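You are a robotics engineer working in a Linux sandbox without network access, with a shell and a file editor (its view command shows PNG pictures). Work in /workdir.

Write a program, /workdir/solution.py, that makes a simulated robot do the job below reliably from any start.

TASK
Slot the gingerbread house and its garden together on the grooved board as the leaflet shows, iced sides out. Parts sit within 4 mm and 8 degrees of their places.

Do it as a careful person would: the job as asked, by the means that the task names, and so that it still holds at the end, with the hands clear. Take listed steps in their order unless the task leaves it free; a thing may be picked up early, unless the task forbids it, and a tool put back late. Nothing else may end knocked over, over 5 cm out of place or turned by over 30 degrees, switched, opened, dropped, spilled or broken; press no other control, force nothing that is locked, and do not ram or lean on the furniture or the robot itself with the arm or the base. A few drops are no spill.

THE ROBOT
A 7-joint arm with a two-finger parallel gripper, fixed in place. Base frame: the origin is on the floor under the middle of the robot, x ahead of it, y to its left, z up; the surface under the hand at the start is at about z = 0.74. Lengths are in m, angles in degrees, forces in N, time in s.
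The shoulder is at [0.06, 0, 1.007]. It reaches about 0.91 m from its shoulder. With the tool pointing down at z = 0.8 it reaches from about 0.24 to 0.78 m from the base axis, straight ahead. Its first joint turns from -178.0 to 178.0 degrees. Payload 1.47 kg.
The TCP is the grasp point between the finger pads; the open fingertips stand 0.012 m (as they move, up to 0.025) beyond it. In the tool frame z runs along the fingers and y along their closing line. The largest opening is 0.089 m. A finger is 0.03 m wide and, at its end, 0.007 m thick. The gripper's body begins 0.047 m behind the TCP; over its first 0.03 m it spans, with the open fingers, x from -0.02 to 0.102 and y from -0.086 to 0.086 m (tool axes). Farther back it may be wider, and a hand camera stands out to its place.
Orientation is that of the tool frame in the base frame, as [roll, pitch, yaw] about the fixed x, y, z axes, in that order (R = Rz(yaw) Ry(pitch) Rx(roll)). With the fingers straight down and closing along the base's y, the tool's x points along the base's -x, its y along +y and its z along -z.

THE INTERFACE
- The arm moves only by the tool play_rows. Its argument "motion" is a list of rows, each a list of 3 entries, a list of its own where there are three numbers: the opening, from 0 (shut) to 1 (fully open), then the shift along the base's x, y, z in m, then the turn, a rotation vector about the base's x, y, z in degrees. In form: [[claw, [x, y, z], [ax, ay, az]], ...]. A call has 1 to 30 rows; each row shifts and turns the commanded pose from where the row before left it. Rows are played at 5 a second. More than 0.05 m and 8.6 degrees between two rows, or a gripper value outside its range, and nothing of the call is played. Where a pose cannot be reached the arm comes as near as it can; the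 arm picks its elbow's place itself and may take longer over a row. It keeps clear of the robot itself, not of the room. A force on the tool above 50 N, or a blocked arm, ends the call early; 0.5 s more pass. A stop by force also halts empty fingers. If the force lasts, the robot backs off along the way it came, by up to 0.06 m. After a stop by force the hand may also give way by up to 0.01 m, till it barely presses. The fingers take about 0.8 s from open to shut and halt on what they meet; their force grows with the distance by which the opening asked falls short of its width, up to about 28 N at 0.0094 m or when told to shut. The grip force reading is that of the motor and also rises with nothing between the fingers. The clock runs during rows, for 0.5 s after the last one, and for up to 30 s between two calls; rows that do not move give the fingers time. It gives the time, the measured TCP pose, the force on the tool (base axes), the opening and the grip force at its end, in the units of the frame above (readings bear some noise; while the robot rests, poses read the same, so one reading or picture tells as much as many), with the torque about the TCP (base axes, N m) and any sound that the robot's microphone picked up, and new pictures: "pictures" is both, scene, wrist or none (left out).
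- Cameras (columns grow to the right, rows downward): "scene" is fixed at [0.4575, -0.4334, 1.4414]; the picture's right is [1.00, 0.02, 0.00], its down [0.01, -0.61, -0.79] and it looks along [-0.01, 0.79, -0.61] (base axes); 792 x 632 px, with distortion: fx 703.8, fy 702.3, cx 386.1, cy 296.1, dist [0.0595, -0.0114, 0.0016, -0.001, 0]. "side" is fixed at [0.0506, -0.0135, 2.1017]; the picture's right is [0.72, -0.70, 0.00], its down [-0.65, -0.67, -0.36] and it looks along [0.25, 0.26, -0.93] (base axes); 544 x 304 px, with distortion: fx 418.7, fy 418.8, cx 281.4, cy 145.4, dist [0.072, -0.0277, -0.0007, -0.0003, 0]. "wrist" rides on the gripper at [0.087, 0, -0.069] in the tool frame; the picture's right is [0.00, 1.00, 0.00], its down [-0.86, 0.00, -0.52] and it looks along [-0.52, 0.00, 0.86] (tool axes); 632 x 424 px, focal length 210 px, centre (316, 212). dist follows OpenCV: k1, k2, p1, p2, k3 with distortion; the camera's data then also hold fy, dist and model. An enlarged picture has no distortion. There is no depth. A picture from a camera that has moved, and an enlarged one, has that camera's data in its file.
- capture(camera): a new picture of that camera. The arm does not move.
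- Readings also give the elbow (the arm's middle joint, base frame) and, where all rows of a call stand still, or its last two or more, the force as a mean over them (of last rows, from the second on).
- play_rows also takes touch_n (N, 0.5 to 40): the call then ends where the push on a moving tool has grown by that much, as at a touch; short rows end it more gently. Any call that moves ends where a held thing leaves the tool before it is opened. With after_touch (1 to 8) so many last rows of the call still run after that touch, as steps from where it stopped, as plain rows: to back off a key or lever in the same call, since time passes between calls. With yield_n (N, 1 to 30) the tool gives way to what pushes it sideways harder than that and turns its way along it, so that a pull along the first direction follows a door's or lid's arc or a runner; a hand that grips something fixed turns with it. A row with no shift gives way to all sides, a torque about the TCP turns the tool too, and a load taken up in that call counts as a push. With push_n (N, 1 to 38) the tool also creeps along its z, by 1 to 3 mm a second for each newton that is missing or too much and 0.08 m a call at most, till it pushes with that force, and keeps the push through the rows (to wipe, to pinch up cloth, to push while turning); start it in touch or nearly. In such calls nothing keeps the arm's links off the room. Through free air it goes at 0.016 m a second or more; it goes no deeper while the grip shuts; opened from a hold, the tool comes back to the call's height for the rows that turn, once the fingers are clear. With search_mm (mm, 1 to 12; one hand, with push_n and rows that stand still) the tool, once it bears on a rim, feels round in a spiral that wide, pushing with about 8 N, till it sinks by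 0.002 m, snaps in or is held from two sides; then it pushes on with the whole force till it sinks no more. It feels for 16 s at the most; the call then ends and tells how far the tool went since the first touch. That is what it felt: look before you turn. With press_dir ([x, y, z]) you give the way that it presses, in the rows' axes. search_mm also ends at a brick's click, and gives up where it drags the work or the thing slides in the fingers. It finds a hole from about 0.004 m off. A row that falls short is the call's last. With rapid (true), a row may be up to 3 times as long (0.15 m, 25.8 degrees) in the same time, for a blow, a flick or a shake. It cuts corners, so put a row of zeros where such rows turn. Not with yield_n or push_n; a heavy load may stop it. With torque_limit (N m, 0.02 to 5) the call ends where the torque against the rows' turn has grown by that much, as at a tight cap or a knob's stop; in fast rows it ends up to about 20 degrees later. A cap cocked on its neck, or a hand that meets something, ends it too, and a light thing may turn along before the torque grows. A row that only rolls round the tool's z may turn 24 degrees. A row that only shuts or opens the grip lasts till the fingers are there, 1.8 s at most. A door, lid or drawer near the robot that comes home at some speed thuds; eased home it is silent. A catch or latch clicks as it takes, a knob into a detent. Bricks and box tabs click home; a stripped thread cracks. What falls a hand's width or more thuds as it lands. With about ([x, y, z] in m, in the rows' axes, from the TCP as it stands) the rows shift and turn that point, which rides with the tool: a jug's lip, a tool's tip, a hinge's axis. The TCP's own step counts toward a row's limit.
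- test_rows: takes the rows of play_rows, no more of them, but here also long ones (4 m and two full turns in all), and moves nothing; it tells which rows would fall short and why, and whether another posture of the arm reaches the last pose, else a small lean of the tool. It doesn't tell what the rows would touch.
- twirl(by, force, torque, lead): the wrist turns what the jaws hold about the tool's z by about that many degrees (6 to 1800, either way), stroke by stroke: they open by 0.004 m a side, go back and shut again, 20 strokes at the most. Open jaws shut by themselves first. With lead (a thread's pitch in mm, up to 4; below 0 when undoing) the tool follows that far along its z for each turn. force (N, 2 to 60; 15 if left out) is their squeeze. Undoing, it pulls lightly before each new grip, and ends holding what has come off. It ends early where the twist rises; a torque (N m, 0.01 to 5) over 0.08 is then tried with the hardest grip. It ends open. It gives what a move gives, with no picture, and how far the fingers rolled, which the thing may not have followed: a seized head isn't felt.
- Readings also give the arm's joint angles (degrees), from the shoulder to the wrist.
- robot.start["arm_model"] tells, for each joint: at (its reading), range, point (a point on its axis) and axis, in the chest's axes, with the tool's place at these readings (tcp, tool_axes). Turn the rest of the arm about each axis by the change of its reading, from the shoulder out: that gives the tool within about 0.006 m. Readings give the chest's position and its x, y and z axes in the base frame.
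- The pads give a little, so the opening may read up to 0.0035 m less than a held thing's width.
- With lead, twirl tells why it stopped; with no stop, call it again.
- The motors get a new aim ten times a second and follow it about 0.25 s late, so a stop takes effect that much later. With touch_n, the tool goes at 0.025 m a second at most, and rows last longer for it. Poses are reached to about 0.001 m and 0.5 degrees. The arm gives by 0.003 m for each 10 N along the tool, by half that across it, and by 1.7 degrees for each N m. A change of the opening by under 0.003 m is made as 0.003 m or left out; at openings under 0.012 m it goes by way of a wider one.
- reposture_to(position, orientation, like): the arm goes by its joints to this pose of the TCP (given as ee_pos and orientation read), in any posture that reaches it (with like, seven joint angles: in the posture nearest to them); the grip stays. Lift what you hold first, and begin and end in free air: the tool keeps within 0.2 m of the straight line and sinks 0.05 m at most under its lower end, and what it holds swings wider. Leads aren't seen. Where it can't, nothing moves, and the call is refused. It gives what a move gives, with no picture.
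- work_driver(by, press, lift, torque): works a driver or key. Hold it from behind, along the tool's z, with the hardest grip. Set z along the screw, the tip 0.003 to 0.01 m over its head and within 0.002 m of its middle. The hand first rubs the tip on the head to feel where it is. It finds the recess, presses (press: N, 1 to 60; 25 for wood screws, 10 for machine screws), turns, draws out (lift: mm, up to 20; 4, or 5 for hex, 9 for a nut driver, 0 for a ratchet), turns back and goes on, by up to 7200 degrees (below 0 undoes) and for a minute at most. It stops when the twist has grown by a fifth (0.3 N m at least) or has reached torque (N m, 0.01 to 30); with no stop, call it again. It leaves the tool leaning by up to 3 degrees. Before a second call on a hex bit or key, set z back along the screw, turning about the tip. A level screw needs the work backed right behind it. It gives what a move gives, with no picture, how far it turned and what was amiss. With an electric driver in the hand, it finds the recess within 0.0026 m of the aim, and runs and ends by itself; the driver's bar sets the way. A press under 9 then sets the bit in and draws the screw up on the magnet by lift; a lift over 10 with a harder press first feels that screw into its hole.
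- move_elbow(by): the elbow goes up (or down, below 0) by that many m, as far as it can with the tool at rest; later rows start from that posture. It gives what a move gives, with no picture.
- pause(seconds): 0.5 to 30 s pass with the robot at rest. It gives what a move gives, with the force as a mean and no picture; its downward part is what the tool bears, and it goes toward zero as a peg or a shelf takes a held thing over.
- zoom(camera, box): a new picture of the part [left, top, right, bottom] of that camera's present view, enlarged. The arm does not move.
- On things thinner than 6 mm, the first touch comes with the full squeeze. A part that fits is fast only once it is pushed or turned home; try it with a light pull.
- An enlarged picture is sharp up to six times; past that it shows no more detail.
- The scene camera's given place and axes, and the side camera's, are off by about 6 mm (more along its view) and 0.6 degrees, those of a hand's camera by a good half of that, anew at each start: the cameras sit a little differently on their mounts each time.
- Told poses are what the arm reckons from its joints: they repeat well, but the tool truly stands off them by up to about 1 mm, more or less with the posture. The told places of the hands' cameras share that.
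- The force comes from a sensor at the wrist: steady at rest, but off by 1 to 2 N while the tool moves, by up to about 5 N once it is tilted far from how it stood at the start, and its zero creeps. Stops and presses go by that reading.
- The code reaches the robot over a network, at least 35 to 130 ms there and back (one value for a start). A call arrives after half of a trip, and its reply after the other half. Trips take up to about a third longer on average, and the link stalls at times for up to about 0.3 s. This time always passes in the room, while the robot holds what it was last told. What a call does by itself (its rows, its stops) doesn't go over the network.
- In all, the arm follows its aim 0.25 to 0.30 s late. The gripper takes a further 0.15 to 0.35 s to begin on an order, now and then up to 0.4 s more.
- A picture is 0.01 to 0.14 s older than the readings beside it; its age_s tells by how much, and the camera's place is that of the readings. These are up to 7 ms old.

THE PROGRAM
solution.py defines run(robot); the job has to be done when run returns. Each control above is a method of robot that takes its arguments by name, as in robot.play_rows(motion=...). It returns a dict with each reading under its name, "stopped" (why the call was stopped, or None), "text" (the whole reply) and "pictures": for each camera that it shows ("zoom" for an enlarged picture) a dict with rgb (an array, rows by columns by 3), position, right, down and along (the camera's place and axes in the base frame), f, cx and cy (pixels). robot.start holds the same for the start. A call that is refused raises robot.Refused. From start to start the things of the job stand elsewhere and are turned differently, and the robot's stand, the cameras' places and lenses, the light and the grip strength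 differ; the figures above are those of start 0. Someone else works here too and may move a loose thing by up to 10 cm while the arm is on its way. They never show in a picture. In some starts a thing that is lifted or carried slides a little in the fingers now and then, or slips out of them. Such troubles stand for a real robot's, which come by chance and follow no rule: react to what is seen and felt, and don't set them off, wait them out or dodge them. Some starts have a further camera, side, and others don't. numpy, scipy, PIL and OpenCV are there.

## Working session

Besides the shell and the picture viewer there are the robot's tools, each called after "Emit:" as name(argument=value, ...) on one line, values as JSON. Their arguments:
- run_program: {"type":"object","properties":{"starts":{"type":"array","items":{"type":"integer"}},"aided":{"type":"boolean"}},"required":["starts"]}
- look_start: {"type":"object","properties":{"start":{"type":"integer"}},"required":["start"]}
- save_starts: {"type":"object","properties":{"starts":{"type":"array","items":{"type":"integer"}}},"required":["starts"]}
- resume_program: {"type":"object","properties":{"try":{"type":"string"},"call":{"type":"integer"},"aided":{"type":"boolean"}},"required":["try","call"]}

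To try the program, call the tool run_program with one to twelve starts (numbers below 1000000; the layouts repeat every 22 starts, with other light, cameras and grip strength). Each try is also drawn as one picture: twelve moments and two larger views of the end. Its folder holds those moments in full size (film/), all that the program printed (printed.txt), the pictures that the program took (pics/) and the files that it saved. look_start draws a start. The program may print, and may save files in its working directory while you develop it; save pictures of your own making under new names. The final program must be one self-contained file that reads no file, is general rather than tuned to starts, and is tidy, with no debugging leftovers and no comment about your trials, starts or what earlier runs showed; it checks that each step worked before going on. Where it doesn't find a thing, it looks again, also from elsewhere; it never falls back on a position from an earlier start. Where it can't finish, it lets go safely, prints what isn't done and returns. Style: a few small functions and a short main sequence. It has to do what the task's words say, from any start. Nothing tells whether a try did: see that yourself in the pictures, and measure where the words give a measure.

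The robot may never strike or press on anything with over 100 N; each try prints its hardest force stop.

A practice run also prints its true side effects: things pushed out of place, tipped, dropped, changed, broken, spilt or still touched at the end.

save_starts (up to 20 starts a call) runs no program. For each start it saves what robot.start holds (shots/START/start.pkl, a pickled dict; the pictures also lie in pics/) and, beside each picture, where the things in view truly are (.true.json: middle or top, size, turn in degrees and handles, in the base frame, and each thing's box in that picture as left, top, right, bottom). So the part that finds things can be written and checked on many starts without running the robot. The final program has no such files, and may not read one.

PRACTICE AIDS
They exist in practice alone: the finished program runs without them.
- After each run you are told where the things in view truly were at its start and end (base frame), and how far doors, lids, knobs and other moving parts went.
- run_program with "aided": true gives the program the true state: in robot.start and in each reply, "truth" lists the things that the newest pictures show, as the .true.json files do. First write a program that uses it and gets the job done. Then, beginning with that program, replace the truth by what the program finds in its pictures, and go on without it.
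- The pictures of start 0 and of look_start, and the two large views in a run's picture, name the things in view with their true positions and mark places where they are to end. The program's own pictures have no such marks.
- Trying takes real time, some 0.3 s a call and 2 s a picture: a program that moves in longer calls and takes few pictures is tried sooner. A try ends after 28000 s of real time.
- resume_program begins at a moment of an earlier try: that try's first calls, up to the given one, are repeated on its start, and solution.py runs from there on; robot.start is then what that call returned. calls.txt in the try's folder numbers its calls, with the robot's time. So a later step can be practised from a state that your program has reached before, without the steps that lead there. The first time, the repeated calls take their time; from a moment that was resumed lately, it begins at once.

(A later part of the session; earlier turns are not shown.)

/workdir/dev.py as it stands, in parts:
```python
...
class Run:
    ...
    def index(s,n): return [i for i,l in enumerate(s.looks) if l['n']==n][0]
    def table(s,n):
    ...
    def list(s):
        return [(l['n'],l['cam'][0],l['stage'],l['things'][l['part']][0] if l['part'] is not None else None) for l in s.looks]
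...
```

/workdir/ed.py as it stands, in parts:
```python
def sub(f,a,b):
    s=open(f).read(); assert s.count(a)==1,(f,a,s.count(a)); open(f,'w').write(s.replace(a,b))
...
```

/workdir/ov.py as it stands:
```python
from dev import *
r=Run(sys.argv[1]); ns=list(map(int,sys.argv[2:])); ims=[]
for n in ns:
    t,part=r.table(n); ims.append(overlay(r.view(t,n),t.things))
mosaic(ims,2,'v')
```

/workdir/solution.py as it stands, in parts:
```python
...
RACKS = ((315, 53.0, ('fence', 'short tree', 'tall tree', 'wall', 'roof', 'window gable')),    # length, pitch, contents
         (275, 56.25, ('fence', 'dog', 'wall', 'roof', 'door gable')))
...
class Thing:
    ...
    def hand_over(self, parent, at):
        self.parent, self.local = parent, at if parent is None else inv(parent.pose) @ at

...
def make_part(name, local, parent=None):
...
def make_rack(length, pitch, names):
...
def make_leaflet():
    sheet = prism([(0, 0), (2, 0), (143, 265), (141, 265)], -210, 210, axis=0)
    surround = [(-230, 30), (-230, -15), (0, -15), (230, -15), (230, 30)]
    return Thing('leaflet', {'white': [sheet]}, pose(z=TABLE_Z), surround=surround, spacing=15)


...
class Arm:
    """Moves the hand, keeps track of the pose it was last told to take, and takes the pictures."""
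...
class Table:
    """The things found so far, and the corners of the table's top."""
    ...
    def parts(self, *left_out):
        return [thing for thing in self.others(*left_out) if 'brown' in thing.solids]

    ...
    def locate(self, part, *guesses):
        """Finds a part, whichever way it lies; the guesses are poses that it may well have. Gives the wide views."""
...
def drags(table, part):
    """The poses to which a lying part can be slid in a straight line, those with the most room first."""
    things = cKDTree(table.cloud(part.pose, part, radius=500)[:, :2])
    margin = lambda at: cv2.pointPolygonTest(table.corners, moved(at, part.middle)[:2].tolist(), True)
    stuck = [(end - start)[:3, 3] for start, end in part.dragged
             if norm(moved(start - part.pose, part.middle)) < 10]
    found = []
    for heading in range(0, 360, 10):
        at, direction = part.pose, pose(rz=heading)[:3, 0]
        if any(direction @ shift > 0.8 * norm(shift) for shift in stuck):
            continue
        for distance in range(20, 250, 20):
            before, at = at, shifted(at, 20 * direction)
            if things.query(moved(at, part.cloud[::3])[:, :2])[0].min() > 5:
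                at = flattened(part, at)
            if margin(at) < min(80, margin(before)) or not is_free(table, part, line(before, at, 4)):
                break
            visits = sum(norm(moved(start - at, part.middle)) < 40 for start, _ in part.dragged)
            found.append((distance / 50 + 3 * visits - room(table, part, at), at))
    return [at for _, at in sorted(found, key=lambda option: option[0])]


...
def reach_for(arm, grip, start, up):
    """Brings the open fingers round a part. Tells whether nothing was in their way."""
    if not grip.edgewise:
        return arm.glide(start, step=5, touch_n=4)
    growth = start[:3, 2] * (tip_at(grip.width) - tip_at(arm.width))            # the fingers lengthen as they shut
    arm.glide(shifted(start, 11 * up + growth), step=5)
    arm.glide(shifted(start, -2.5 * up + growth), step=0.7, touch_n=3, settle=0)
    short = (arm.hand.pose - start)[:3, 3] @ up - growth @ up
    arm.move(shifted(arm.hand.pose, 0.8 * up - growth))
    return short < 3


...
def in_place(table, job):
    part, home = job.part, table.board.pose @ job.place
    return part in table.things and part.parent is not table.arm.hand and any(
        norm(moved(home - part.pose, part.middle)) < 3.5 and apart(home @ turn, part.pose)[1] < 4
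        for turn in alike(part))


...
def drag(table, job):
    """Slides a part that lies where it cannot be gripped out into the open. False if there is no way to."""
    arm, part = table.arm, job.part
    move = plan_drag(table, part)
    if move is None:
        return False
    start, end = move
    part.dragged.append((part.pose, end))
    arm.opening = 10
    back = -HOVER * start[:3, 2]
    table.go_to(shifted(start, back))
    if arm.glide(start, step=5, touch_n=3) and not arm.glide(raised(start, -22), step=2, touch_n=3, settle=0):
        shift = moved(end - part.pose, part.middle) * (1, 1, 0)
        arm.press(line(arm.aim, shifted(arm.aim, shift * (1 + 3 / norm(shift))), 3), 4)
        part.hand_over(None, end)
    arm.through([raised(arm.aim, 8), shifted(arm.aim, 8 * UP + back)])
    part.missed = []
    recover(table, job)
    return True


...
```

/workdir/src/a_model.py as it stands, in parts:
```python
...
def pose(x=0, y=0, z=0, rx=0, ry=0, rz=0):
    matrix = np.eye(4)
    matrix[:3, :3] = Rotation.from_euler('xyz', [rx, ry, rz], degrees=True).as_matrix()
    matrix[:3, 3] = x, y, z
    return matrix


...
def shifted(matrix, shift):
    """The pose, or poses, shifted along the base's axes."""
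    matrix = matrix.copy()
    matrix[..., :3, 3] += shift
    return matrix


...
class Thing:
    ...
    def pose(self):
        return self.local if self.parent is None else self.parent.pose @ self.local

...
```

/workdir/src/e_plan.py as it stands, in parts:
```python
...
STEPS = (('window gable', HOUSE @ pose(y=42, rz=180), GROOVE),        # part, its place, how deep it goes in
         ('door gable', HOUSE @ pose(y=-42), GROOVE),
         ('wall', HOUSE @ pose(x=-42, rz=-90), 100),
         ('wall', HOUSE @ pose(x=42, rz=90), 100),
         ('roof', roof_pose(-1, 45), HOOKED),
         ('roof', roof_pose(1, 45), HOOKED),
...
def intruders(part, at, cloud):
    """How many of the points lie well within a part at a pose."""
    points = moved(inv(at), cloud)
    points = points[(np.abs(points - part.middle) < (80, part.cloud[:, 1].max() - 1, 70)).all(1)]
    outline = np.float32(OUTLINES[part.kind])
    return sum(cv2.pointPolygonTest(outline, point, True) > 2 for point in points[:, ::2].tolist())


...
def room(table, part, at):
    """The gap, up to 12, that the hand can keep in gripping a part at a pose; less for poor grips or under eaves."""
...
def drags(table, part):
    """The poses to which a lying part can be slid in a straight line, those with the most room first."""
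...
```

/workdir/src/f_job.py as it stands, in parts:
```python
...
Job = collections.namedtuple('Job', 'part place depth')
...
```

```bash
cd /workdir; cat > /tmp/v.py <<'E'
import sys; sys.path.insert(0,'/workdir'); sys.argv=['x']
from dev import *
r=Run('051_start35'); t,part=r.table(478)
t.arm.can_go=lambda a,b:True
job=Job(part,*STEPS[8][1:])
print('room now',room(t,part,part.pose))
for e in drags(t,part): print(np.round((e-part.pose)[:3,3]),round(room(t,part,e),1))
print()
cloud=t.cloud(part.pose,part)
for h in range(0,360,10):
    d=pose(rz=h)[:3,0]
    print(h,[intruders(part,shifted(part.pose,k*d),cloud) for k in range(0,44,4)], [round(room(t,part,shifted(part.pose,k*d)),1) for k in (20,40)])
E
python3 /tmp/v.py | cut -c1-150
```

```text
room now -10.14948562224724
[-31.  26.   0.] 1.9
[-35.  20.   0.] 1.9
[-15.  13.   0.] 1.0
[-17.  10.   0.] 1.0
[-13.  15.   0.] 0.7
[-52.  30.   0.] -6.1
[-46.  39.   0.] -6.7
[ 15. -13.   0.] -10.1
[ 17. -10.   0.] -10.1
[19. -7.  0.] -10.1
[ 35. -20.   0.] -10.1

0 [0, 0, 1, 3, 6, 8, 9, 12, 14, 20, 21] [np.float64(-10.1), np.float64(-9.3)]
10 [0, 0, 2, 4, 6, 9, 13, 18, 19, 24, 30] [np.float64(-10.1), np.float64(-5.8)]
20 [0, 0, 3, 8, 7, 9, 13, 17, 25, 22, 17] [np.float64(-10.1), np.float64(-7.3)]
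30 [0, 0, 4, 8, 8, 13, 16, 20, 23, 17, 12] [np.float64(-10.1), np.float64(-9.0)]
40 [0, 0, 4, 7, 9, 11, 19, 23, 20, 14, 8] [np.float64(-8.4), np.float64(-10.1)]
50 [0, 0, 4, 6, 9, 11, 15, 21, 16, 11, 5] [np.float64(-8.2), np.float64(-7.6)]
60 [0, 0, 4, 6, 9, 12, 15, 21, 14, 11, 6] [np.float64(-8.8), np.float64(-5.5)]
70 [0, 0, 4, 8, 9, 11, 15, 19, 17, 10, 6] [np.float64(-8.8), np.float64(-1.2)]
80 [0, 1, 5, 8, 8, 10, 11, 16, 17, 10, 8] [np.float64(-6.7), np.float64(0.5)]
90 [0, 0, 4, 7, 7, 8, 10, 13, 14, 14, 8] [np.float64(-4.2), np.float64(1.6)]
100 [0, 0, 2, 5, 6, 6, 7, 7, 10, 9, 11] [np.float64(-2.0), np.float64(1.6)]
110 [0, 0, 1, 3, 5, 6, 6, 5, 7, 4, 6] [np.float64(-0.5), np.float64(1.9)]
120 [0, 0, 0, 1, 3, 3, 4, 4, 4, 3, 4] [np.float64(-0.0), np.float64(1.9)]
130 [0, 0, 0, 0, 0, 1, 1, 2, 1, 1, 2] [np.float64(0.7), np.float64(1.9)]
140 [0, 0, 0, 0, 0, 0, 0, 0, 0, 0, 0] [np.float64(1.0), np.float64(1.9)]
150 [0, 0, 0, 0, 0, 0, 0, 0, 1, 0, 1] [np.float64(1.0), np.float64(1.9)]
160 [0, 0, 1, 2, 3, 3, 3, 3, 3, 3, 2] [np.float64(0.7), np.float64(1.9)]
170 [0, 0, 3, 3, 4, 4, 4, 3, 3, 5, 5] [np.float64(1.0), np.float64(1.9)]
180 [0, 0, 4, 4, 4, 4, 5, 6, 8, 8, 9] [np.float64(1.6), np.float64(1.9)]
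190 [0, 2, 4, 5, 4, 6, 9, 9, 13, 12, 8] [np.float64(1.6), np.float64(1.8)]
200 [0, 3, 5, 5, 5, 8, 11, 15, 14, 10, 8] [np.float64(1.6), np.float64(1.6)]
210 [0, 4, 5, 5, 6, 10, 15, 17, 12, 8, 7] [np.float64(0.6), np.float64(1.3)]
220 [0, 4, 5, 5, 8, 12, 19, 19, 13, 10, 7] [np.float64(-1.1), np.float64(-2.0)]
230 [0, 4, 5, 5, 8, 13, 21, 18, 12, 11, 8] [np.float64(-3.0), np.float64(-6.8)]
240 [0, 4, 5, 6, 9, 13, 20, 17, 14, 10, 8] [np.float64(-4.9), np.float64(-10.1)]
250 [0, 4, 6, 6, 8, 13, 20, 22, 15, 14, 8] [np.float64(-6.1), np.float64(-10.1)]
260 [0, 4, 5, 6, 7, 13, 21, 21, 17, 15, 13] [np.float64(-6.3), np.float64(-10.1)]
270 [0, 4, 5, 6, 7, 10, 15, 21, 25, 19, 17] [np.float64(-8.8), np.float64(-8.8)]
280 [0, 2, 5, 6, 6, 7, 13, 16, 24, 26, 25] [np.float64(-10.1), np.float64(-7.6)]
290 [0, 1, 4, 6, 7, 7, 8, 10, 14, 19, 26] [np.float64(-10.1), np.float64(-6.6)]
300 [0, 1, 2, 5, 6, 7, 8, 8, 9, 11, 13] [np.float64(-10.1), np.float64(-8.3)]
310 [0, 0, 0, 3, 5, 5, 7, 8, 8, 9, 8] [np.float64(-10.1), np.float64(-10.1)]
320 [0, 0, 0, 0, 0, 0, 1, 1, 3, 4, 4] [np.float64(-10.1), np.float64(-10.1)]
330 [0, 0, 0, 0, 0, 0, 0, 0, 0, 0, 0] [np.float64(-10.1), np.float64(-10.1)]
340 [0, 0, 0, 0, 1, 1, 2, 4, 5, 6, 8] [np.float64(-10.1), np.float64(-10.1)]
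350 [0, 0, 0, 1, 3, 6, 6, 8, 12, 13, 16] [np.float64(-10.1), np.float64(-10.1)]
```

```bash
cd /workdir; python3 show.py runs/051_start35 435 440 2>&1 | cut -c1-400 | head -60; cat show.py
```

```text
Traceback (most recent call last):
  File "/workdir/show.py", line 8, in <module>
    r=Run(sys.argv[1]); show(r,int(sys.argv[2]),int(sys.argv[3]))
  File "/workdir/dev.py", line 30, in __init__
    d=pickle.load(open(s.path+'/looks.pkl','rb')); s.looks=d['looks']; s.calls=d['calls']; s.start=d['start']
                  ~~~~^^^^^^^^^^^^^^^^^^^^^^^^^^
FileNotFoundError: [Errno 2] No such file or directory: '/workdir/runs/runs/051_start35/looks.pkl'
from dev import *
def show(r,a,b):
    for n,name,k,rep in r.calls:
        if a<=n<=b:
            m=k.get('motion')
            print(n,name,len(m) if m else '',m[0][0] if m else '',{x:y for x,y in k.items() if x!='motion'},np.round(np.array(rep.get('ee_pos',[0]))*1e3,1),rep.get('orientation'),'w',rep.get('width'),'gf',rep.get('grasp_force'),'F',rep.get('wrist_force'),str(rep.get('stopped'))[:50],rep.get('joint angles'))
if __name__=='__main__':
    r=Run(sys.argv[1]); show(r,int(sys.argv[2]),int(sys.argv[3]))
```

```bash
cd /workdir; python3 show.py 051_start35 435 440 2>&1 | cut -c1-400 | head -60;  python3 show.py 051_start35 456 461 2>&1 | cut -c1-400; python3 show.py 051_start35 541 548 2>&1 | cut -c1-400; python3 ov.py 051_start35 449 451 453 455
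```

```text
435 play_rows 16 0.11 {} [649.9  89.7 855.1] [-179.8, -0.1, -0.1] w 0.01 gf 0.1 F [0.2, -0.5, 0.8] None [0.1, 31.0, 10.4, 94.0, -6.2, 55.5, 12.6]
436 play_rows 14 0.11 {'touch_n': 3} [649.9  89.9 800.8] [-179.8, -0.1, -0.1] w 0.01 gf 0.2 F [0.0, -0.4, 0.7] None [0.6, 35.7, 9.5, 96.1, -7.1, 48.7, 13.2]
437 play_rows 12 0.11 {'touch_n': 3} [650.1  89.9 792.6] [-179.8, -0.1, -0.1] w 0.01 gf 0.0 F [-0.2, -0.6, 1.4] stopped in row 7: the force on the tool changed by [0.7, 36.5, 9.4, 96.2, -7.2, 47.8, 13.2]
438 play_rows 15 0.11 {'push_n': 4, 'press_dir': [0, 0, -1]} [621.7 123.7 790. ] [-179.8, 0.0, 0.0] w 0.01 gf 0.0 F [0.2, -0.5, 0.8] None [3.5, 33.2, 10.0, 102.4, -7.4, 45.0, 17.2]
439 play_rows 5 0.11 {} [622.5 122.8 853.1] [-179.8, -0.1, -0.1] w 0.01 gf 0.1 F [0.0, -0.3, 0.6] None [3.0, 27.3, 10.7, 100.2, -5.9, 53.0, 16.2]
440 play_rows 15 0.11 {} [ 484.1  196.5 1015.7] [179.9, -18.1, 24.8] w 0.01 gf 0.1 F [0.1, -0.4, 0.6] None [7.7, -15.4, 16.0, 130.1, 6.1, 46.7, -4.5]
456 play_rows 16 0.11 {} [646.5  93.7 856.4] [179.9, -0.1, -0.2] w 0.01 gf 0.1 F [0.0, -0.5, 0.7] None [0.0, 30.5, 11.0, 94.6, -6.9, 55.5, 13.6]
457 play_rows 14 0.11 {'touch_n': 3} [646.7  94.  800.6] [179.9, -0.1, -0.2] w 0.01 gf 0.1 F [0.1, -0.4, 0.6] None [0.6, 35.4, 10.1, 96.7, -7.9, 48.5, 14.3]
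458 play_rows 11 0.11 {'touch_n': 3} [647.1  94.3 792.3] [179.9, 0.0, -0.2] w 0.01 gf 0.1 F [-0.1, -0.5, 1.0] stopped in row 7: the force on the tool changed by [0.7, 36.3, 9.9, 96.7, -8.1, 47.7, 14.4]
459 play_rows 8 0.11 {'push_n': 4, 'press_dir': [0, 0, -1]} [664.4  79.  789.9] [179.9, -0.1, -0.2] w 0.01 gf 0.1 F [-0.7, -0.5, 2.5] None [-0.3, 39.1, 9.5, 92.3, -8.0, 49.2, 12.5]
460 play_rows 5 0.11 {} [665.1  79.4 852.1] [179.9, -0.1, -0.2] w 0.01 gf 0.0 F [0.1, -0.7, 0.6] None [-0.5, 33.8, 10.1, 89.9, -6.8, 56.8, 11.8]
461 play_rows 15 0.11 {} [ 527.6  169.7 1015.2] [-179.9, -18.1, 19.9] w 0.01 gf 0.0 F [0.0, -0.5, 0.5] None [2.9, -9.4, 16.3, 124.6, 4.0, 46.4, -2.9]
541 test_rows 30 0.11 {} [0.] None w None gf None F None None None
542 play_rows 21 0.72 {} [614.6  93.3 836.5] [-156.0, -38.5, -66.5] w 0.0636 gf 0.1 F [-0.1, -0.5, 0.7] None [-35.0, 31.6, 57.3, 124.3, -98.4, 52.8, 147.4]
543 capture   {'camera': 'wrist'} [0.] None w None gf None F None None None
544 play_rows 12 0.72 {} [626.9 101.4 791.4] [-156.0, -38.5, -66.5] w 0.0636 gf 0.0 F [-0.1, -0.6, 0.9] None [-28.8, 39.8, 51.9, 120.3, -104.7, 55.6, 151.4]
545 play_rows 20 0.72 {'touch_n': 3} [629.  102.9 784.4] [-156.1, -38.5, -66.5] w 0.0636 gf 0.4 F [-0.2, -0.4, 0.7] stopped in row 15: the force on the tool changed b [-27.9, 41.0, 51.0, 119.5, -105.5, 56.0, 151.8]
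546 play_rows 3 0.72 {} [627.8 103.9 787.3] [-156.0, -38.5, -66.5] w 0.0636 gf 0.0 F [-0.1, -0.4, 0.7] None [-28.0, 40.5, 51.3, 119.8, -105.1, 56.0, 151.7]
547 play_rows 8 0.72 {} [614.8  93.  834.6] [-156.0, -38.5, -66.5] w 0.0636 gf 0.1 F [-0.1, -0.3, 0.6] None [-33.9, 31.0, 55.8, 124.2, -98.2, 52.0, 147.7]
548 play_rows 8 0.72 {} [614.5  93.4 894.9] [-156.0, -38.5, -66.5] w 0.0636 gf 0.1 F [0.0, -0.5, 0.6] None [-40.4, 22.4, 62.5, 124.4, -87.4, 49.0, 139.2]
```

View /workdir/pics/v.png

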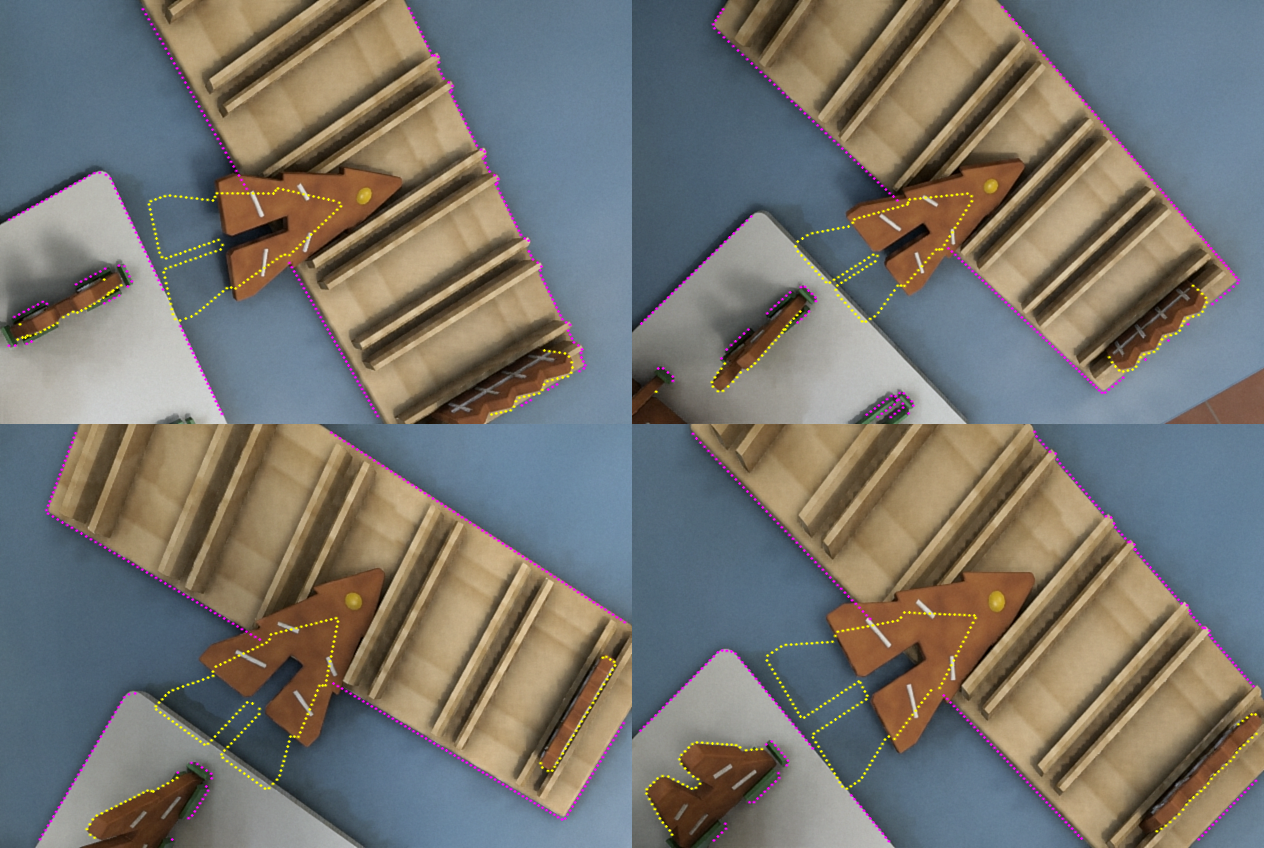

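```bash
cd /workdir; cat mk.sh; ls; cat hook.py 2>/dev/null | head -150; cat ed.py
```

```text
cat src/*.py hook.py hook_more.py > solution.py; echo "_DROPS=${1:-dict()}" >> solution.py
arm0.py
cal3_told.pkl
cal3_tool.pkl
chk.py
dev.log
dev.py
ed.py
exp.py
final_048.py
fit_board.py
fit_parts.py
fitdev.py
hook.py
hook_more.py
lg.py
lib_dev.py
main.py
mk.sh
ov.py
phys.py
pics
rect_parts.py
runs
shots
show.py
solution.py
src
src_v1
start0
t_adv.py
t_c.py
t_cal.py
t_chain.py
t_e.py
t_f.py
t_first.py
t_h.py
t_h2.py
t_id.py
t_loc.py
t_off.py
t_plan.py
t_rev.py
t_search.py
t_survey.py
t_v.py
t_v2.py
t_wb.py
x_seat.py


# ==== dev hook
import pickle as _pickle
_LOG=open('dev.log','w'); _LOOKS=[]; _T={}; _CALLS=[]
def say(*a):
    print(*a,file=_LOG,flush=True)
def _r(v,n=1): return '['+' '.join('%.*f'%(n,x) for x in np.ravel(v))+']'
def _six(P): return _r(np.r_[P[:3,3],turn_between(np.eye(4),P)])
class _Proxy:
    def __init__(s,r): s.r=r; s.start=r.start; s.Refused=r.Refused; s.n=0; s.truth=r.start.get('truth') or []
    def __getattr__(s,name):
        f=getattr(s.r,name)
        def g(**k):
            rep=f(**k); s.n+=1; s.last=rep
            _CALLS.append((s.n,name,k,{a:b for a,b in rep.items() if a not in('pictures','truth')}))
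            if rep.get('truth') and rep.get('pictures'): s.truth=rep['truth']
            if name=='play_rows':
                t=rep['text']
                odd=[l for l in t.splitlines() if any(w in l for w in ('sound','fell short','left','heard'))]
                if odd or (rep['stopped'] and 'as much as was asked' not in rep['stopped']): say('   !',s.n,str(rep['stopped'])[:90],[o[:60] for o in odd if 'stopped' not in o],'t',rep['time_s'])
            for cam,p in (rep.get('pictures') or {}).items():
                t=_T.get('table')
                if t:
                    al=t.things+[t.arm.hand]
                    _LOOKS.append(dict(n=s.n,cam=k.get('camera'),key=cam,meta={a:b for a,b in p.items() if a!='rgb'},hand=t.arm.hand.pose,width=t.arm.width,stage=_T.get('stage'),part=t.things.index(_T['part']) if _T.get('part') in t.things else None,
                        cams={a:b.local for a,b in t.arm.cameras.items()},things=[(x.name,al.index(x.parent) if x.parent in al else None,x.local) for x in t.things],slack=[x.slack for x in t.things],room=(t.corners,t.walls),truth=rep.get('truth')))
            return rep
        return g
def _mid(part):
    c=np.vstack([s.reshape(-1,3) for g in part.solids.values() for s in g]); return (c.min(0)+c.max(0))/2
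def _true(part,P=None):
    P=part.pose if P is None else P
    m=moved(P,_mid(part)); c=[t for t in _T['robot'].truth if t['name'].endswith(part.name)]
    if not c: return 'no truth'
    t=min(c,key=lambda t:norm(np.array(t['centre'])*1e3-m))
    y=math.degrees(math.atan2(P[1,0],P[0,0]))
    return 'true-est %s yaw %.0f tilt %s'%(_r(P[:3,:3].T@(np.array(t['centre'])*1e3-m)),(t['yaw']-y+180)%360-180,t['tilt'])
def _wrap(name,before=None,after=None,owner=None):
    f=getattr(owner,name) if owner else globals()[name]
    def g(*a,**k):
        if before: before(*a,**k)
        r=f(*a,**k)
        if after: after(r,*a,**k)
        return r
    setattr(owner,name,g) if owner else globals().__setitem__(name,g)
def _stage(n):
    def b(*a,**k): _T['stage']=n
    return b
def sub(f,a,b):
    s=open(f).read(); assert s.count(a)==1,(f,a,s.count(a)); open(f,'w').write(s.replace(a,b))
def between(f,a,b,new):
    s=open(f).read(); i=s.index(a); j=s.index(b,i) if b else len(s); open(f,'w').write(s[:i]+new+s[j:])
A,B,C,D,E,F=['src/'+x for x in ('a_model.py','b_vision.py','c_arm.py','d_table.py','e_plan.py','f_job.py')]
```

```bash
cd /workdir; python3 - <<'E'
from ed import *
sub(E,"""        if any(direction @ shift > 0.8 * norm(shift) for shift in stuck):
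            continue
""","""        failures = sum(direction @ shift > 0.8 * norm(shift) for shift in stuck)
""")
sub(E,"found.append((distance / 50 + 3 * visits - room(table, part, at), at))","found.append((distance / 50 + 3 * visits + 8 * failures - room(table, part, at), at))")
sub(F,"shift * (1 + 3 / norm(shift))), 3), 4)","shift * (1 + 3 / norm(shift))), 2), 4)")
sub(F,"    return short < 3\n","    return short < 4.5\n")
E
cat > mk_resume.py <<'E'
# usage: mk_resume.py run_dir n_look step  -> solution.py for resume_program
import sys,pickle,base64,glob,subprocess
from dev import *
r=Run(sys.argv[1]); L=r.looks[r.index(int(sys.argv[2]))]
state=dict(cams={k:v.tolist() for k,v in L['cams'].items()},things=[(a,b,c.tolist()) for a,b,c in L['things']],slack=L['slack'],room=[np.array(x).tolist() for x in L['room']],part=L['part'])
src=''.join(open(f).read() for f in sorted(glob.glob('src/*.py')))+open('hook.py').read()+open('hook_more.py').read()+'\n_DROPS=dict()\n_STATE='+repr(state)+'''
_Arm=Arm.__init__
def _init(s,robot):
    robot.start=robot.play_rows(motion=[[0.34,[0,0,0],[0,0,0]]],pictures='both'); _Arm(s,robot)
Arm.__init__=_init
def _survey(t):
    L=_STATE; arm=t.arm; _T['table']=t
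    for k,v in L['cams'].items(): arm.cameras[k].local=np.array(v)
    racks=list(RACKS)
    for name,par,local in L['things']:
        local=np.array(local)
        x=t.board if name=='board' else make_rack(*racks.pop(0))[0] if name=='rack' else make_leaflet() if name=='leaflet' else make_part(name,local)
        x.local=local; t.things.append(x)
    al=t.things+[arm.hand]
    for x,(name,par,local),k in zip(t.things,L['things'],L['slack']): x.parent=None if par is None else al[par]; x.slack=k
    t.corners,t.walls=np.float32(L['room'][0]),np.array(L['room'][1])
    part=t.things[L['part']]; part.hand_over(None,part.pose); t.locate(part)
Table.survey=_survey
def allot(table):
    spare=table.parts(); jobs={}
    for i,(name,place,depth) in enumerate(STEPS):
        for p in spare:
            if p.name==name and in_place(table,Job(p,place,depth)): jobs[i]=Job(p,place,depth); spare.remove(p); break
    for i,(name,place,depth) in enumerate(STEPS):
        if i not in jobs: jobs[i]=Job(spare.pop([p.name for p in spare].index(name)),place,depth)
    return [jobs[i] for i in range(len(STEPS))]
'''
open('solution.py','w').write(src)
E
cat hook_more.py | head -120; python3 mk_resume.py 051_start35 434; grep -n "^43[0-9]" runs/051_start35/calls.txt | cut -c1-150
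```

```text
def _n(): return _T['robot'].n
def _tilt(T): return round(math.degrees(math.acos(-T[2,2].clip(-1,1))))
_wrap('survey',lambda t:_T.__setitem__('table',t),lambda r,t:say('survey n=%d board'%_n(),_six(t.board.pose)),Table)
_wrap('recognise',None,lambda r,t,root,*a: say('  recognise',root.name,r,_r(root.pose[:3,3])) if not r or _T.get('stage') else None,Table)
def _build_b(t,job,away=None):
    part,place,_=job
    _T['stage']='take'
    if _T.get('part') is not part: _T['part']=part; _T['k']=[s[1] is place for s in STEPS].index(True); say('== %s n=%d'%(part.name,_n()))
def _placed_a(r,t,job,away=None):
    part,place,_=job
    if r: say('  in place' if away is None else '  CLEARED',in_place(t,job),_six(inv(t.board.pose@place@pose(*part.middle))@part.pose@pose(*part.middle)))
_wrap('shift_part',_build_b,_placed_a)
_wrap('plan_drag',None,lambda r,t,part: say('  drag tilt',_tilt(r[0]),_r((r[1]-part.pose)[:3,3],0)) if r else say('  no drag'))
_wrap('review',lambda t,parts,v:(say('  review n=%d'%_n(),len(parts)),_T.__setitem__('stage','review')),None,Table)
_wrap('plan',None,lambda r,t,part,*a: say('  no plan') if r is None else say('  plan %s%d > %s %d depth %d'%('E' if r[0].edgewise else 'F',_tilt(r[1]),r[2].parent and r[2].parent.name,_tilt(pose_of(r[2])@r[0].tool),r[2].depth)))
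_wrap('take',_stage('take'),lambda r,arm,part,grip,*a: say('  held n=%d w %.1f/%.1f'%(_n(),arm.width,grip.width)))
_wrap('reach_for',None,lambda r,arm,grip,start,up: say('  reach n=%d'%_n(),r,_r((inv(start)@arm.hand.pose)[:3,3])) if grip.edgewise or not r else None)
def _measure_a(r,t,thing,*a): say('  measure n=%d'%_n(),thing.name,'%.2f'%r,_true(thing) if not thing.grooves else _true(_T['part']))
_wrap('measure',None,_measure_a,Table)
_wrap('locate',lambda *a:_T.__setitem__('stage','locate'),None,Table)
_wrap('identify',None,lambda r,t,part,pl,g: say('  identify n=%d'%_n(),part.name,r,'%.2f'%_T['share'],_r(pl,0),_r(part.pose[:3,3],0),'normal',_r(part.pose[:3,1],2),_true(part)),Table)
_wrap('iced_behind',None,lambda r,*a: say('  iced %.3f'%r))
_wrap('reposture',lambda a:say('  REPOSTURE',_r(a.joints,0)),lambda r,a:say('  >',_r(a.joints,0)),Arm)
_wrap('explain',None,lambda r,*a:_T.__setitem__('share',r[0]),Table)
_wrap('carry',_stage('carry'))
def _seat_b(arm,part,grip,spot): _T['stage']='seat'; _T['home']=pose_of(spot)
_wrap('seat',_seat_b,lambda *a:_T.__setitem__('stage','placed'))
def _glide_a(r,arm,*a,**k):
    if k.get('touch_n') and _T.get('stage')=='seat':
        say('  touch' if not r else '  no touch','n=%d'%_n(),_six(inv(_T['home'])@_T['part'].pose))
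_wrap('glide',None,_glide_a,Arm)
_wrap('press',None,lambda r,arm,*a,**k: say('  pressed',_six(inv(_T['home'])@_T['part'].pose)) if _T['stage']=='seat' else None,Arm)
_travel=Arm.travel
def _travel_drop(arm,goal,height,pivot=(0,0,TIP)):
    if _T.get('stage')=='carry' and _DROPS.get(_T['k']):
        f=_DROPS.pop(_T['k']); way=arm.route(arm.aim,goal,height,pivot)
        way=[p for a,b in zip([arm.aim]+way,way) for p in line(a,b,45)]; i=max(1,int(f*len(way)))
        arm.through(way[:i],settle=0); w=arm.opening; arm.load=None; arm.opening=arm.width+10
        arm.through(way[i:i+4],settle=0); arm.set_jaws(w); say('  LET FALL at',_r(arm.hand.pose[:3,3],0))
        raise Mishap('let fall')
    return _travel(arm,goal,height,pivot)
Arm.travel=_travel_drop
_run=run
def run(robot):
    _T['robot']=p=_Proxy(robot)
    global _DROPS
    if isinstance(_DROPS,tuple):
        g=np.random.default_rng(int(abs(sum(robot.start['ee_pos']))*1e5+_DROPS[0]*1000)); _DROPS={k:round(g.uniform(.15,.9),2) for k in range(*_DROPS[1:]) if g.random()<_DROPS[0]}; say('drops',_DROPS)
    try: _run(p)
    finally:
        _pickle.dump(dict(looks=_LOOKS,calls=_CALLS,start={k:v for k,v in robot.start.items() if k!='pictures'}),open('looks.pkl','wb'))
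_SKEW={}
_entries=entries
def entries(table,part,place,depth):
    return _entries(table,part,place,depth) if _T.get('k') not in _SKEW else [s._replace(local=shifted(s.local,place[:3,0]*_SKEW[_T['k']])) for s in _entries(table,part,place,depth)]
def _off(t,job): return _r(moved(inv(t.board.pose@job.place)@job.part.pose,job.part.middle)-job.part.middle)
_wrap('nudge',lambda t,j:_T.__setitem__('off',_off(t,j)),lambda r,t,j: say('  NUDGED n=%d'%_n(),_T['off'],'>',_off(t,j)) if r else None)
430:430 1054.8 s zoom
431:431 1057.2 s play_rows
432:432 1057.3 s zoom
433:433 1059.8 s play_rows
434:434 1059.9 s zoom
435:435 1078.0 s play_rows
436:436 1081.4 s play_rows
437:437 1083.5 s play_rows
438:438 1087.2 s play_rows
439:439 1088.8 s play_rows
```

Emit:
resume_program(try="051_start35", call=434, aided=true)

```text
start 35: the program ran to its end; ended at 1614 s after 224 calls; force stops 0; side effects: none; picture: runs/052_start35/film.png
truly, at the start (base frame, m): grooved board middle [0.449, 0.23, 0.749], turned -41.0 degrees; gingerbread fence middle [0.18, 0.396, 0.767], turned -20.0 degrees; gingerbread dog middle [0.2, 0.448, 0.778], turned -20.0 degrees; gingerbread wall middle [0.218, 0.502, 0.787], turned -20.0 degrees; gingerbread roof middle [0.237, 0.555, 0.79], turned -20.0 degrees; gingerbread door gable middle [0.256, 0.607, 0.815], turned -20.0 degrees; gingerbread fence middle [0.599, -0.037, 0.767], turned -35.0 degrees; gingerbread short tree middle [0.629, 0.006, 0.781], turned -35.0 degrees; gingerbread tall tree middle [0.659, 0.05, 0.797], turned -35.0 degrees; gingerbread wall middle [0.689, 0.094, 0.787], turned -35.0 degrees; gingerbread roof middle [0.72, 0.137, 0.79], turned -35.0 degrees; gingerbread window gable middle [0.75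, 0.181, 0.815], turned -35.0 degrees; gingerbread chimney middle [0.097, 0.6, 0.762], turned -100.0 degrees; cooling rack middle [0.218, 0.502, 0.75], turned -20.0 degrees
truly, at the end (base frame, m): grooved board middle [0.449, 0.23, 0.749], turned -41.0 degrees; gingerbread fence middle [0.409, 0.159, 0.769], turned 139.0 degrees; gingerbread dog middle [0.493, 0.125, 0.78], turned -41.0 degrees; gingerbread wall middle [0.401, 0.306, 0.789], turned -131.0 degrees; gingerbread roof middle [0.408, 0.302, 0.855], turned -131.0 degrees; gingerbread door gable middle [0.404, 0.246, 0.817], turned -41.0 degrees; gingerbread fence middle [0.318, 0.239, 0.769], turned -41.0 degrees; gingerbread short tree middle [0.553, 0.2, 0.783], turned 139.0 degrees; gingerbread tall tree middle [0.554, 0.2, 0.799], turned 49.0 degrees; gingerbread wall middle [0.464, 0.25, 0.789], turned 49.0 degrees; gingerbread roof middle [0.459, 0.256, 0.855], turned -131.0 degrees; gingerbread window gable middle [0.46, 0.31, 0.817], turned 139.0 degrees; gingerbread chimney middle [0.449, 0.298, 0.902], turned 139.0 degrees; cooling rack middle [0.673, 0.071, 0.75], turned -34.0 degrees; cooling rack middle [0.218, 0.502, 0.75], turned -20.0 degrees
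Looking for the fence: it slipped out of the fingers.
```

```bash
cd /workdir; cat runs/052_start35/dev.log | cut -c1-170 | head -70; cat chk.py
```

```text
  identify n=17 tall tree True 0.80 [650 89 763] [619 128 763] normal [0.23 0.28 -0.93] true-est [-0.4 1.6 -1.4] yaw 0 tilt 95
== tall tree n=17
  no plan
  drag tilt 0 [-31 26 0]
  identify n=38 tall tree True 0.84 [647 93 763] [614 130 762] normal [-0.24 -0.30 0.92] true-est [-0.5 -0.9 -1.4] yaw -180 tilt 94
  review n=38 3
  no plan
  drag tilt 0 [-31 26 0]
  identify n=59 tall tree True 0.83 [640 98 762] [608 135 756] normal [0.36 0.17 -0.92] true-est [-0.1 1.5 -1.4] yaw 1 tilt 84
  review n=59 3
  plan E39 > rack 45 depth 12
  measure n=62 tall tree 0.70 true-est [-0.1 1.2 -1.8] yaw 0 tilt 84
  reach n=65 True [0.4 -1.4 -0.1]
  held n=67 w 47.7/52.0
  measure n=69 rack 0.93 true-est [-0.4 1.6 -2.2] yaw -0 tilt 6
  touch n=72 [0.0 -0.2 1.9 -0.1 0.0 -0.0]
  measure n=82 tall tree 0.88 true-est [-1.4 1.1 -1.0] yaw -0 tilt 14
  in place False [20.9 -172.2 -2.2 -11.7 10.5 -82.7]
  plan F15 > board 0 depth 67
  measure n=85 tall tree 0.70 true-est [0.7 1.6 0.0] yaw -1 tilt 14
  held n=88 w 5.9/7.0
  measure n=90 board 0.87 true-est [2.1 0.6 0.0] yaw 1 tilt 0
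  touch n=94 [-0.8 0.5 0.4 0.3 0.0 -0.3]
  measure n=104 tall tree 0.89 true-est [0.3 0.8 0.5] yaw 1 tilt 0
  in place True [1.1 -0.1 0.2 0.1 -0.3 -0.4]
== fence n=104
  plan F10 > board 11 depth 12
  measure n=107 fence 0.60 true-est [-1.6 0.5 0.0] yaw -0 tilt 0
  held n=110 w 6.3/7.0
   ! 111 stopped in row 19: the held thing left the tool; the commanded pose is now the measured on ['heard: thud'] t 1358.7
  identify n=130 fence True 0.82 [327 230 773] [330 228 754] normal [0.64 0.77 -0.02] true-est [-0.6 0.7 0.2] yaw -0 tilt 8
  review n=130 7
  plan F29 > board 20 depth 12
  measure n=133 fence 0.68 true-est [-0.3 0.0 0.2] yaw -0 tilt 8
  held n=136 w 6.3/7.0
  measure n=138 board 0.84 true-est [-0.6 -0.9 0.7] yaw 0 tilt 4
  touch n=141 [0.0 -0.1 -0.6 0.0 0.0 0.0]
  measure n=151 fence 0.96 true-est [-0.9 -0.1 0.0] yaw 0 tilt 0
  in place True [0.2 0.4 0.1 0.6 0.3 -0.1]
== fence n=151
  plan F10 > board 11 depth 12
  measure n=155 fence 0.68 true-est [-1.8 -0.6 0.0] yaw -0 tilt 0
  held n=158 w 6.3/7.0
  measure n=161 board 0.84 true-est [-0.6 0.3 -0.2] yaw 0 tilt 4
  touch n=164 [-0.4 -0.1 0.3 -0.3 -0.0 0.1]
  measure n=174 fence 0.96 true-est [1.1 -0.1 -0.2] yaw 0 tilt 0
  in place True [0.8 0.5 0.1 0.4 -1.1 180.0]
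== dog n=174
  plan F10 > board 10 depth 12
  measure n=177 dog 0.65 true-est [-0.9 -0.9 0.0] yaw -0 tilt 0
  held n=180 w 5.9/7.0
  measure n=182 board 0.86 true-est [-1.2 -0.0 -2.7] yaw 0 tilt 3
  touch n=185 [0.0 -0.6 8.2 0.1 -0.1 -0.3]
  pressed [-1.5 0.5 4.4 0.2 0.3 -0.3]
  touch n=189 [-3.4 -1.0 3.9 -0.2 0.6 0.2]
  pressed [-3.4 0.0 3.3 -0.3 1.0 0.5]
  touch n=193 [-1.4 -1.2 3.6 -0.2 0.7 0.1]
  pressed [-1.1 -0.5 3.1 -0.2 1.0 0.3]
  touch n=197 [-1.0 0.9 3.3 -0.3 0.4 -0.2]
  pressed [-1.1 0.5 2.9 -0.2 1.1 -0.2]
  touch n=201 [-0.8 -1.1 5.8 0.1 -0.1 0.3]
  pressed [-0.7 -0.8 2.8 -0.3 1.2 0.2]
  touch n=205 [-1.2 -1.2 3.1 -0.2 0.1 0.1]
  pressed [-1.4 -0.4 2.4 -0.3 0.9 0.1]
  measure n=216 dog 0.87 true-est [-0.5 0.1 1.4] yaw -0 tilt 0
  in place True [-0.7 -0.5 0.1 0.3 -0.2 0.5]
  review n=224 12
"""lines: start, board x y yaw, then x y of fence dog wall roof door fence short tall wall roof window chimney (mm)"""
from dev import *
names='fence,dog,wall,roof,door gable,fence,short tree,tall tree,wall,roof,window gable,chimney'.split(',')
for l in sys.stdin:
    v=list(map(float,l.split()))
    if not v: continue
    P=moved(inv(pose(v[1],v[2],0,rz=v[3])),np.insert(np.reshape(v[4:],(12,2)),2,0,1))
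    e=[min(norm((moved(pl,mid(make_part(n,pose())))-p)[:2]) for m,pl,_ in STEPS if m==n) for n,p in zip(names,P)]
    print(int(v[0]),'worst %.1f (%s)'%(max(e),names[np.argmax(e)]),np.round(e,1))
```

```bash
cd /workdir; cat src/a_model.py
```

```text
"""Builds the gingerbread house and its garden on the grooved board, in the leaflet's order.

Lengths are in mm and angles in degrees; poses are 4 x 4 matrices. A part's frame has its origin
in the middle of its foot, x along it, z up and the iced side toward -y.
"""
import collections
import contextlib
import functools
import heapq
import itertools
import math

import cv2
import numpy as np
from numpy.linalg import inv, norm
from scipy.optimize import least_squares
from scipy.spatial import cKDTree
from scipy.spatial.transform import Rotation


# ---------------------------------------------------------------- geometry

def pose(x=0, y=0, z=0, rx=0, ry=0, rz=0):
    matrix = np.eye(4)
    matrix[:3, :3] = Rotation.from_euler('xyz', [rx, ry, rz], degrees=True).as_matrix()
    matrix[:3, 3] = x, y, z
    return matrix


def moved(matrix, points):
    return np.asarray(points, float) @ matrix[:3, :3].T + matrix[:3, 3]


def shifted(matrix, shift):
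    """The pose, or poses, shifted along the base's axes."""
    matrix = matrix.copy()
    matrix[..., :3, 3] += shift
    return matrix


def raised(matrix, height):
    return shifted(matrix, (0, 0, height))


def turn_between(a, b):
    return Rotation.from_matrix(b[:3, :3] @ a[:3, :3].T).as_rotvec(degrees=True)


def turned(matrix, turn, pivot):
    """The pose turned by a rotation vector about a point of the base frame."""
    spin = np.eye(4)
    spin[:3, :3] = Rotation.from_rotvec(turn, degrees=True).as_matrix()
    spin[:3, 3] = pivot - spin[:3, :3] @ pivot
    return spin @ matrix


def apart(a, b):
    return norm(b[:3, 3] - a[:3, 3]), norm(turn_between(a, b))


def line(a, b, step):
    """Poses from a (left out) to b, at most step mm and 8 degrees apart."""
    shift, turn = b[:3, 3] - a[:3, 3], turn_between(a, b)
    count = max(1, math.ceil(max(norm(shift) / step, norm(turn) / min(8, step))))
    return [shifted(turned(a, turn * t, a[:3, 3]), shift * t) for t in np.arange(1, count + 1) / count]


def prism(outline, low, high, axis=1):
    outline = np.array(outline, float)
    return np.stack([np.insert(outline, axis, low, 1), np.insert(outline, axis, high, 1)])


def box(x0, x1, y0, y1, z0, z1):
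    return prism([(x0, y0), (x1, y0), (x1, y1), (x0, y1)], z0, z1, axis=2)


def mirrored(half):
    return half + [(-x, z) for x, z in half[::-1] if x]


def oblong(x, y):
    return [(-x, y), (-x, -y), (x, -y), (x, y), (-x, y)]


def inside(outline, spacing):
    """A grid of points within a flat outline."""
    outline = np.float32(outline)
    spans = (np.arange(low + spacing / 2, high, spacing) for low, high in zip(outline.min(0), outline.max(0)))
    points = [p for p in itertools.product(*spans) if cv2.pointPolygonTest(outline, np.float32(p), False) > 0]
    return np.reshape(points, (-1, 2))


def skin(solid, spacing):
    """Points spread over the surface of a prism."""
    axis = np.argmax(np.abs(solid[1, 0] - solid[0, 0]))
    flat, (low, high) = np.delete(solid[0], axis, 1), solid[:, 0, axis]
    rim = np.vstack([np.linspace(a, b, int(norm(b - a) // spacing) + 1, endpoint=False)
                     for a, b in zip(flat, np.roll(flat, -1, 0))])
    levels = np.linspace(low, high, max(2, round((high - low) / spacing)))
    return np.vstack([*prism(inside(flat, spacing), low, high, axis), *(np.insert(rim, axis, v, 1) for v in levels)])


# ---------------------------------------------------------------- the kit

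THICK = 7
OUTLINES = {
    'gable': mirrored([(62, 0), (62, 56.5), (76.7, 76), (70.6, 82.2), (62, 73.5), (48.3, 87), (46.2, 84.5),
                       (46.2, 40), (37.8, 40), (37.8, 97.4), (0, 135)]),
    'wall': mirrored([(37.8, 0), (37.8, 41), (46.2, 41), (46.2, 0), (65, 0), (65, 78)]),
    'roof': mirrored([(70, 0), (70, 85)]),
    'short tree': mirrored([(33, 0), (33, 10), (22, 34), (26, 34), (15, 66), (6.2, 66), (4.2, 63), (4.2, 33)]),
    'tall tree': mirrored([(0, 34), (4.2, 34), (4.2, 0), (33, 0), (33, 10), (22, 34), (26, 34), (15, 66), (18, 66),
                           (0, 98)]),
    'fence': mirrored([(32, 0), (32, 30), (24, 38), (16, 30), (8, 38), (0, 30)]),
    'dog': [(-28, 0), (28, 0), (28, 10), (16, 10), (16, 36), (31, 39), (32, 49), (23, 50), (19, 60), (13, 51), (7, 37),
            (-15, 35), (-22, 49), (-28, 46), (-23, 28), (-27, 10)],
    'chimney': mirrored([(0, 14), (14, 0), (18, 0), (18, 42)]),
}
ONE_SIDED = ('gable', 'wall', 'roof')                   # the kinds that are iced on one face only
RACKS = ((315, 53.0, ('fence', 'short tree', 'tall tree', 'wall', 'roof', 'window gable')),    # length, pitch, contents
         (275, 56.25, ('fence', 'dog', 'wall', 'roof', 'door gable')))
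GROOVES = ((-45, 67, 63, [(-27, 27)]), (-45, -17, 63, [(-27, 27)]),             # x, y, end stops, rails
           (98, 45, 34, [(-30, -9), (9, 30)]), (100, -50, 29, [(-27, 27)]),
           (-105, -80, 33, [(-27, 27)]), (15, -80, 33, [(-27, 27)]))
HOUSE = pose(-45, 25)
HOOK = (61.7, 72.6)                     # the notch of a gable in which a roof's lower edge rests
TABLE_Z = 740
FLAT = (3, 3, 0, 0, 0, 2)               # likely errors (x, y, z, rx, ry, rz) of a thing that stands on the table,
RACKED = (0.5, 0.5, 0, 2, 0, 0.5)       # of a part as it came in its rack,
LOOSE = (5, 1.5, 1.5, 3, 2, 1.5)        # and of a part that has been handled


class Thing:
    """Prisms by colour, at a pose that rides with a parent; surround is a line on the bare table round it."""

    def __init__(self, name, solids, local, parent=None, surround=(), spacing=6):
        self.name, self.solids, self.local, self.parent, self.surround = name, solids, local, parent, surround
        self.points = {colour: np.vstack([skin(s, spacing) for s in group]) for colour, group in solids.items()}
        self.cloud = np.vstack([np.zeros((0, 3)), *self.points.values()])
        self.slack, self.grooves = FLAT, []

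    @property
    def pose(self):
        return self.local if self.parent is None else self.parent.pose @ self.local

    def hand_over(self, parent, at):
        self.parent, self.local = parent, at if parent is None else inv(parent.pose) @ at

    def swap(self, other):
        self.parent, self.local, other.parent, other.local = other.parent, other.local, self.parent, self.local


def make_part(name, local, parent=None):
    kind = 'gable' if 'gable' in name else name
    half = 12 if kind == 'chimney' else THICK / 2
    solids = {'brown': [prism(OUTLINES[kind], -half, half)]}
    if kind == 'chimney':
        solids['icing'] = [box(-17, 17, -11, 11, 42, 43.5)]
    part = Thing(name, solids, local, parent, oblong(30, 24))
    part.kind, part.slack = kind, RACKED if parent else FLAT
    part.middle = np.array([0, 0, np.max(OUTLINES[kind], 0)[1] / 2])
    part.span = 150 + 2 * part.middle[2]            # how much a close picture of it shows
    part.missed = []                    # grips that failed where it now lies
    part.dragged = []                   # from where to where it was meant to be slid
    return part


def flattened(part, at):
    """The pose that a part takes when it comes to lie flat on the table."""
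    axes = at[:3, :3].T if part.kind == 'chimney' else at[:3, 1:2].T
    turn = Rotation.align_vectors([(0, 0, 1)], [max((*axes, *-axes), key=lambda axis: axis[2])])[0]
    at = turned(at, turn.as_rotvec(degrees=True), moved(at, part.middle))
    return raised(at, TABLE_Z - moved(at, part.cloud)[:, 2].min())


def settle(part, holders):
    """Takes a part's measured pose as sure, and the part to rest on the table or a holder where it all but does."""
    part.slack, flat = (*(1.5 - 1.2 * np.abs(part.pose[2, :3])), 0.3, 0.3, 0.3), flattened(part, part.pose)
    if norm(moved(flat - part.pose, part.middle)) < 3 and apart(flat, part.pose)[1] < 8:
        return part.hand_over(None, flat)
    foot = min(moved(part.pose, part.cloud), key=lambda point: point[2])
    below = [holder for holder in holders if (np.abs(moved(inv(holder.pose), foot)) < holder.cloud.max(0))[:2].all()]
    for level in [holder.pose[2, 3] for holder in below] + [TABLE_Z]:
        if -6 < foot[2] - level < 3:
            return part.hand_over(part.parent, raised(part.pose, level - foot[2]))


def rail(side, gap, width, height):
    section = (0, 0), (width, 0), (width, height), (2, height), (0, height - 2.6)
    return np.add(section, (gap, 0)) * (side, 1)


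def make_board():
    rails = []
    for (x, y, stop, spans), side in itertools.product(GROOVES, (1, -1)):
        rails += [prism(rail(side, 4, 4, 8.8) + (y, 0), x + a, x + b, axis=0) for a, b in spans]
        rails.append(prism(rail(side, stop, 4, 7) + (x, 0), y - 6, y + 6))
    plate = mirrored([(145, -100), (150, -95), (150, 95), (145, 100)])
    solids = {'green': rails, 'white': [prism(plate, -8, 0, axis=2)]}
    board = Thing('board', solids, pose(z=TABLE_Z + 10), surround=oblong(162, 112), spacing=10)
    board.grooves = [(pose(x, y), stop) for x, y, stop, _ in GROOVES]
    return board


def make_rack(length, pitch, names):
    places = pitch * (np.arange(len(names)) - (len(names) - 1) / 2)
    rails = [prism(rail(side, 4.5, 5, 12) + (y, 0), -50, 50, axis=0) for y in places for side in (1, -1)]
    solids = {'wood': [box(-55, 55, -length / 2, length / 2, -7, 0), *rails]}
    rack = Thing('rack', solids, pose(z=TABLE_Z + 8), surround=oblong(80, length / 2 + 12), spacing=10)
    rack.grooves = [(pose(y=y), 100) for y in places]
    return [rack] + [make_part(name, pose(y=y), rack) for y, name in zip(places, names)]


def make_leaflet():
    sheet = prism([(0, 0), (2, 0), (143, 265), (141, 265)], -210, 210, axis=0)
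    surround = [(-230, 30), (-230, -15), (0, -15), (230, -15), (230, 30)]
    return Thing('leaflet', {'white': [sheet]}, pose(z=TABLE_Z), surround=surround, spacing=15)
```

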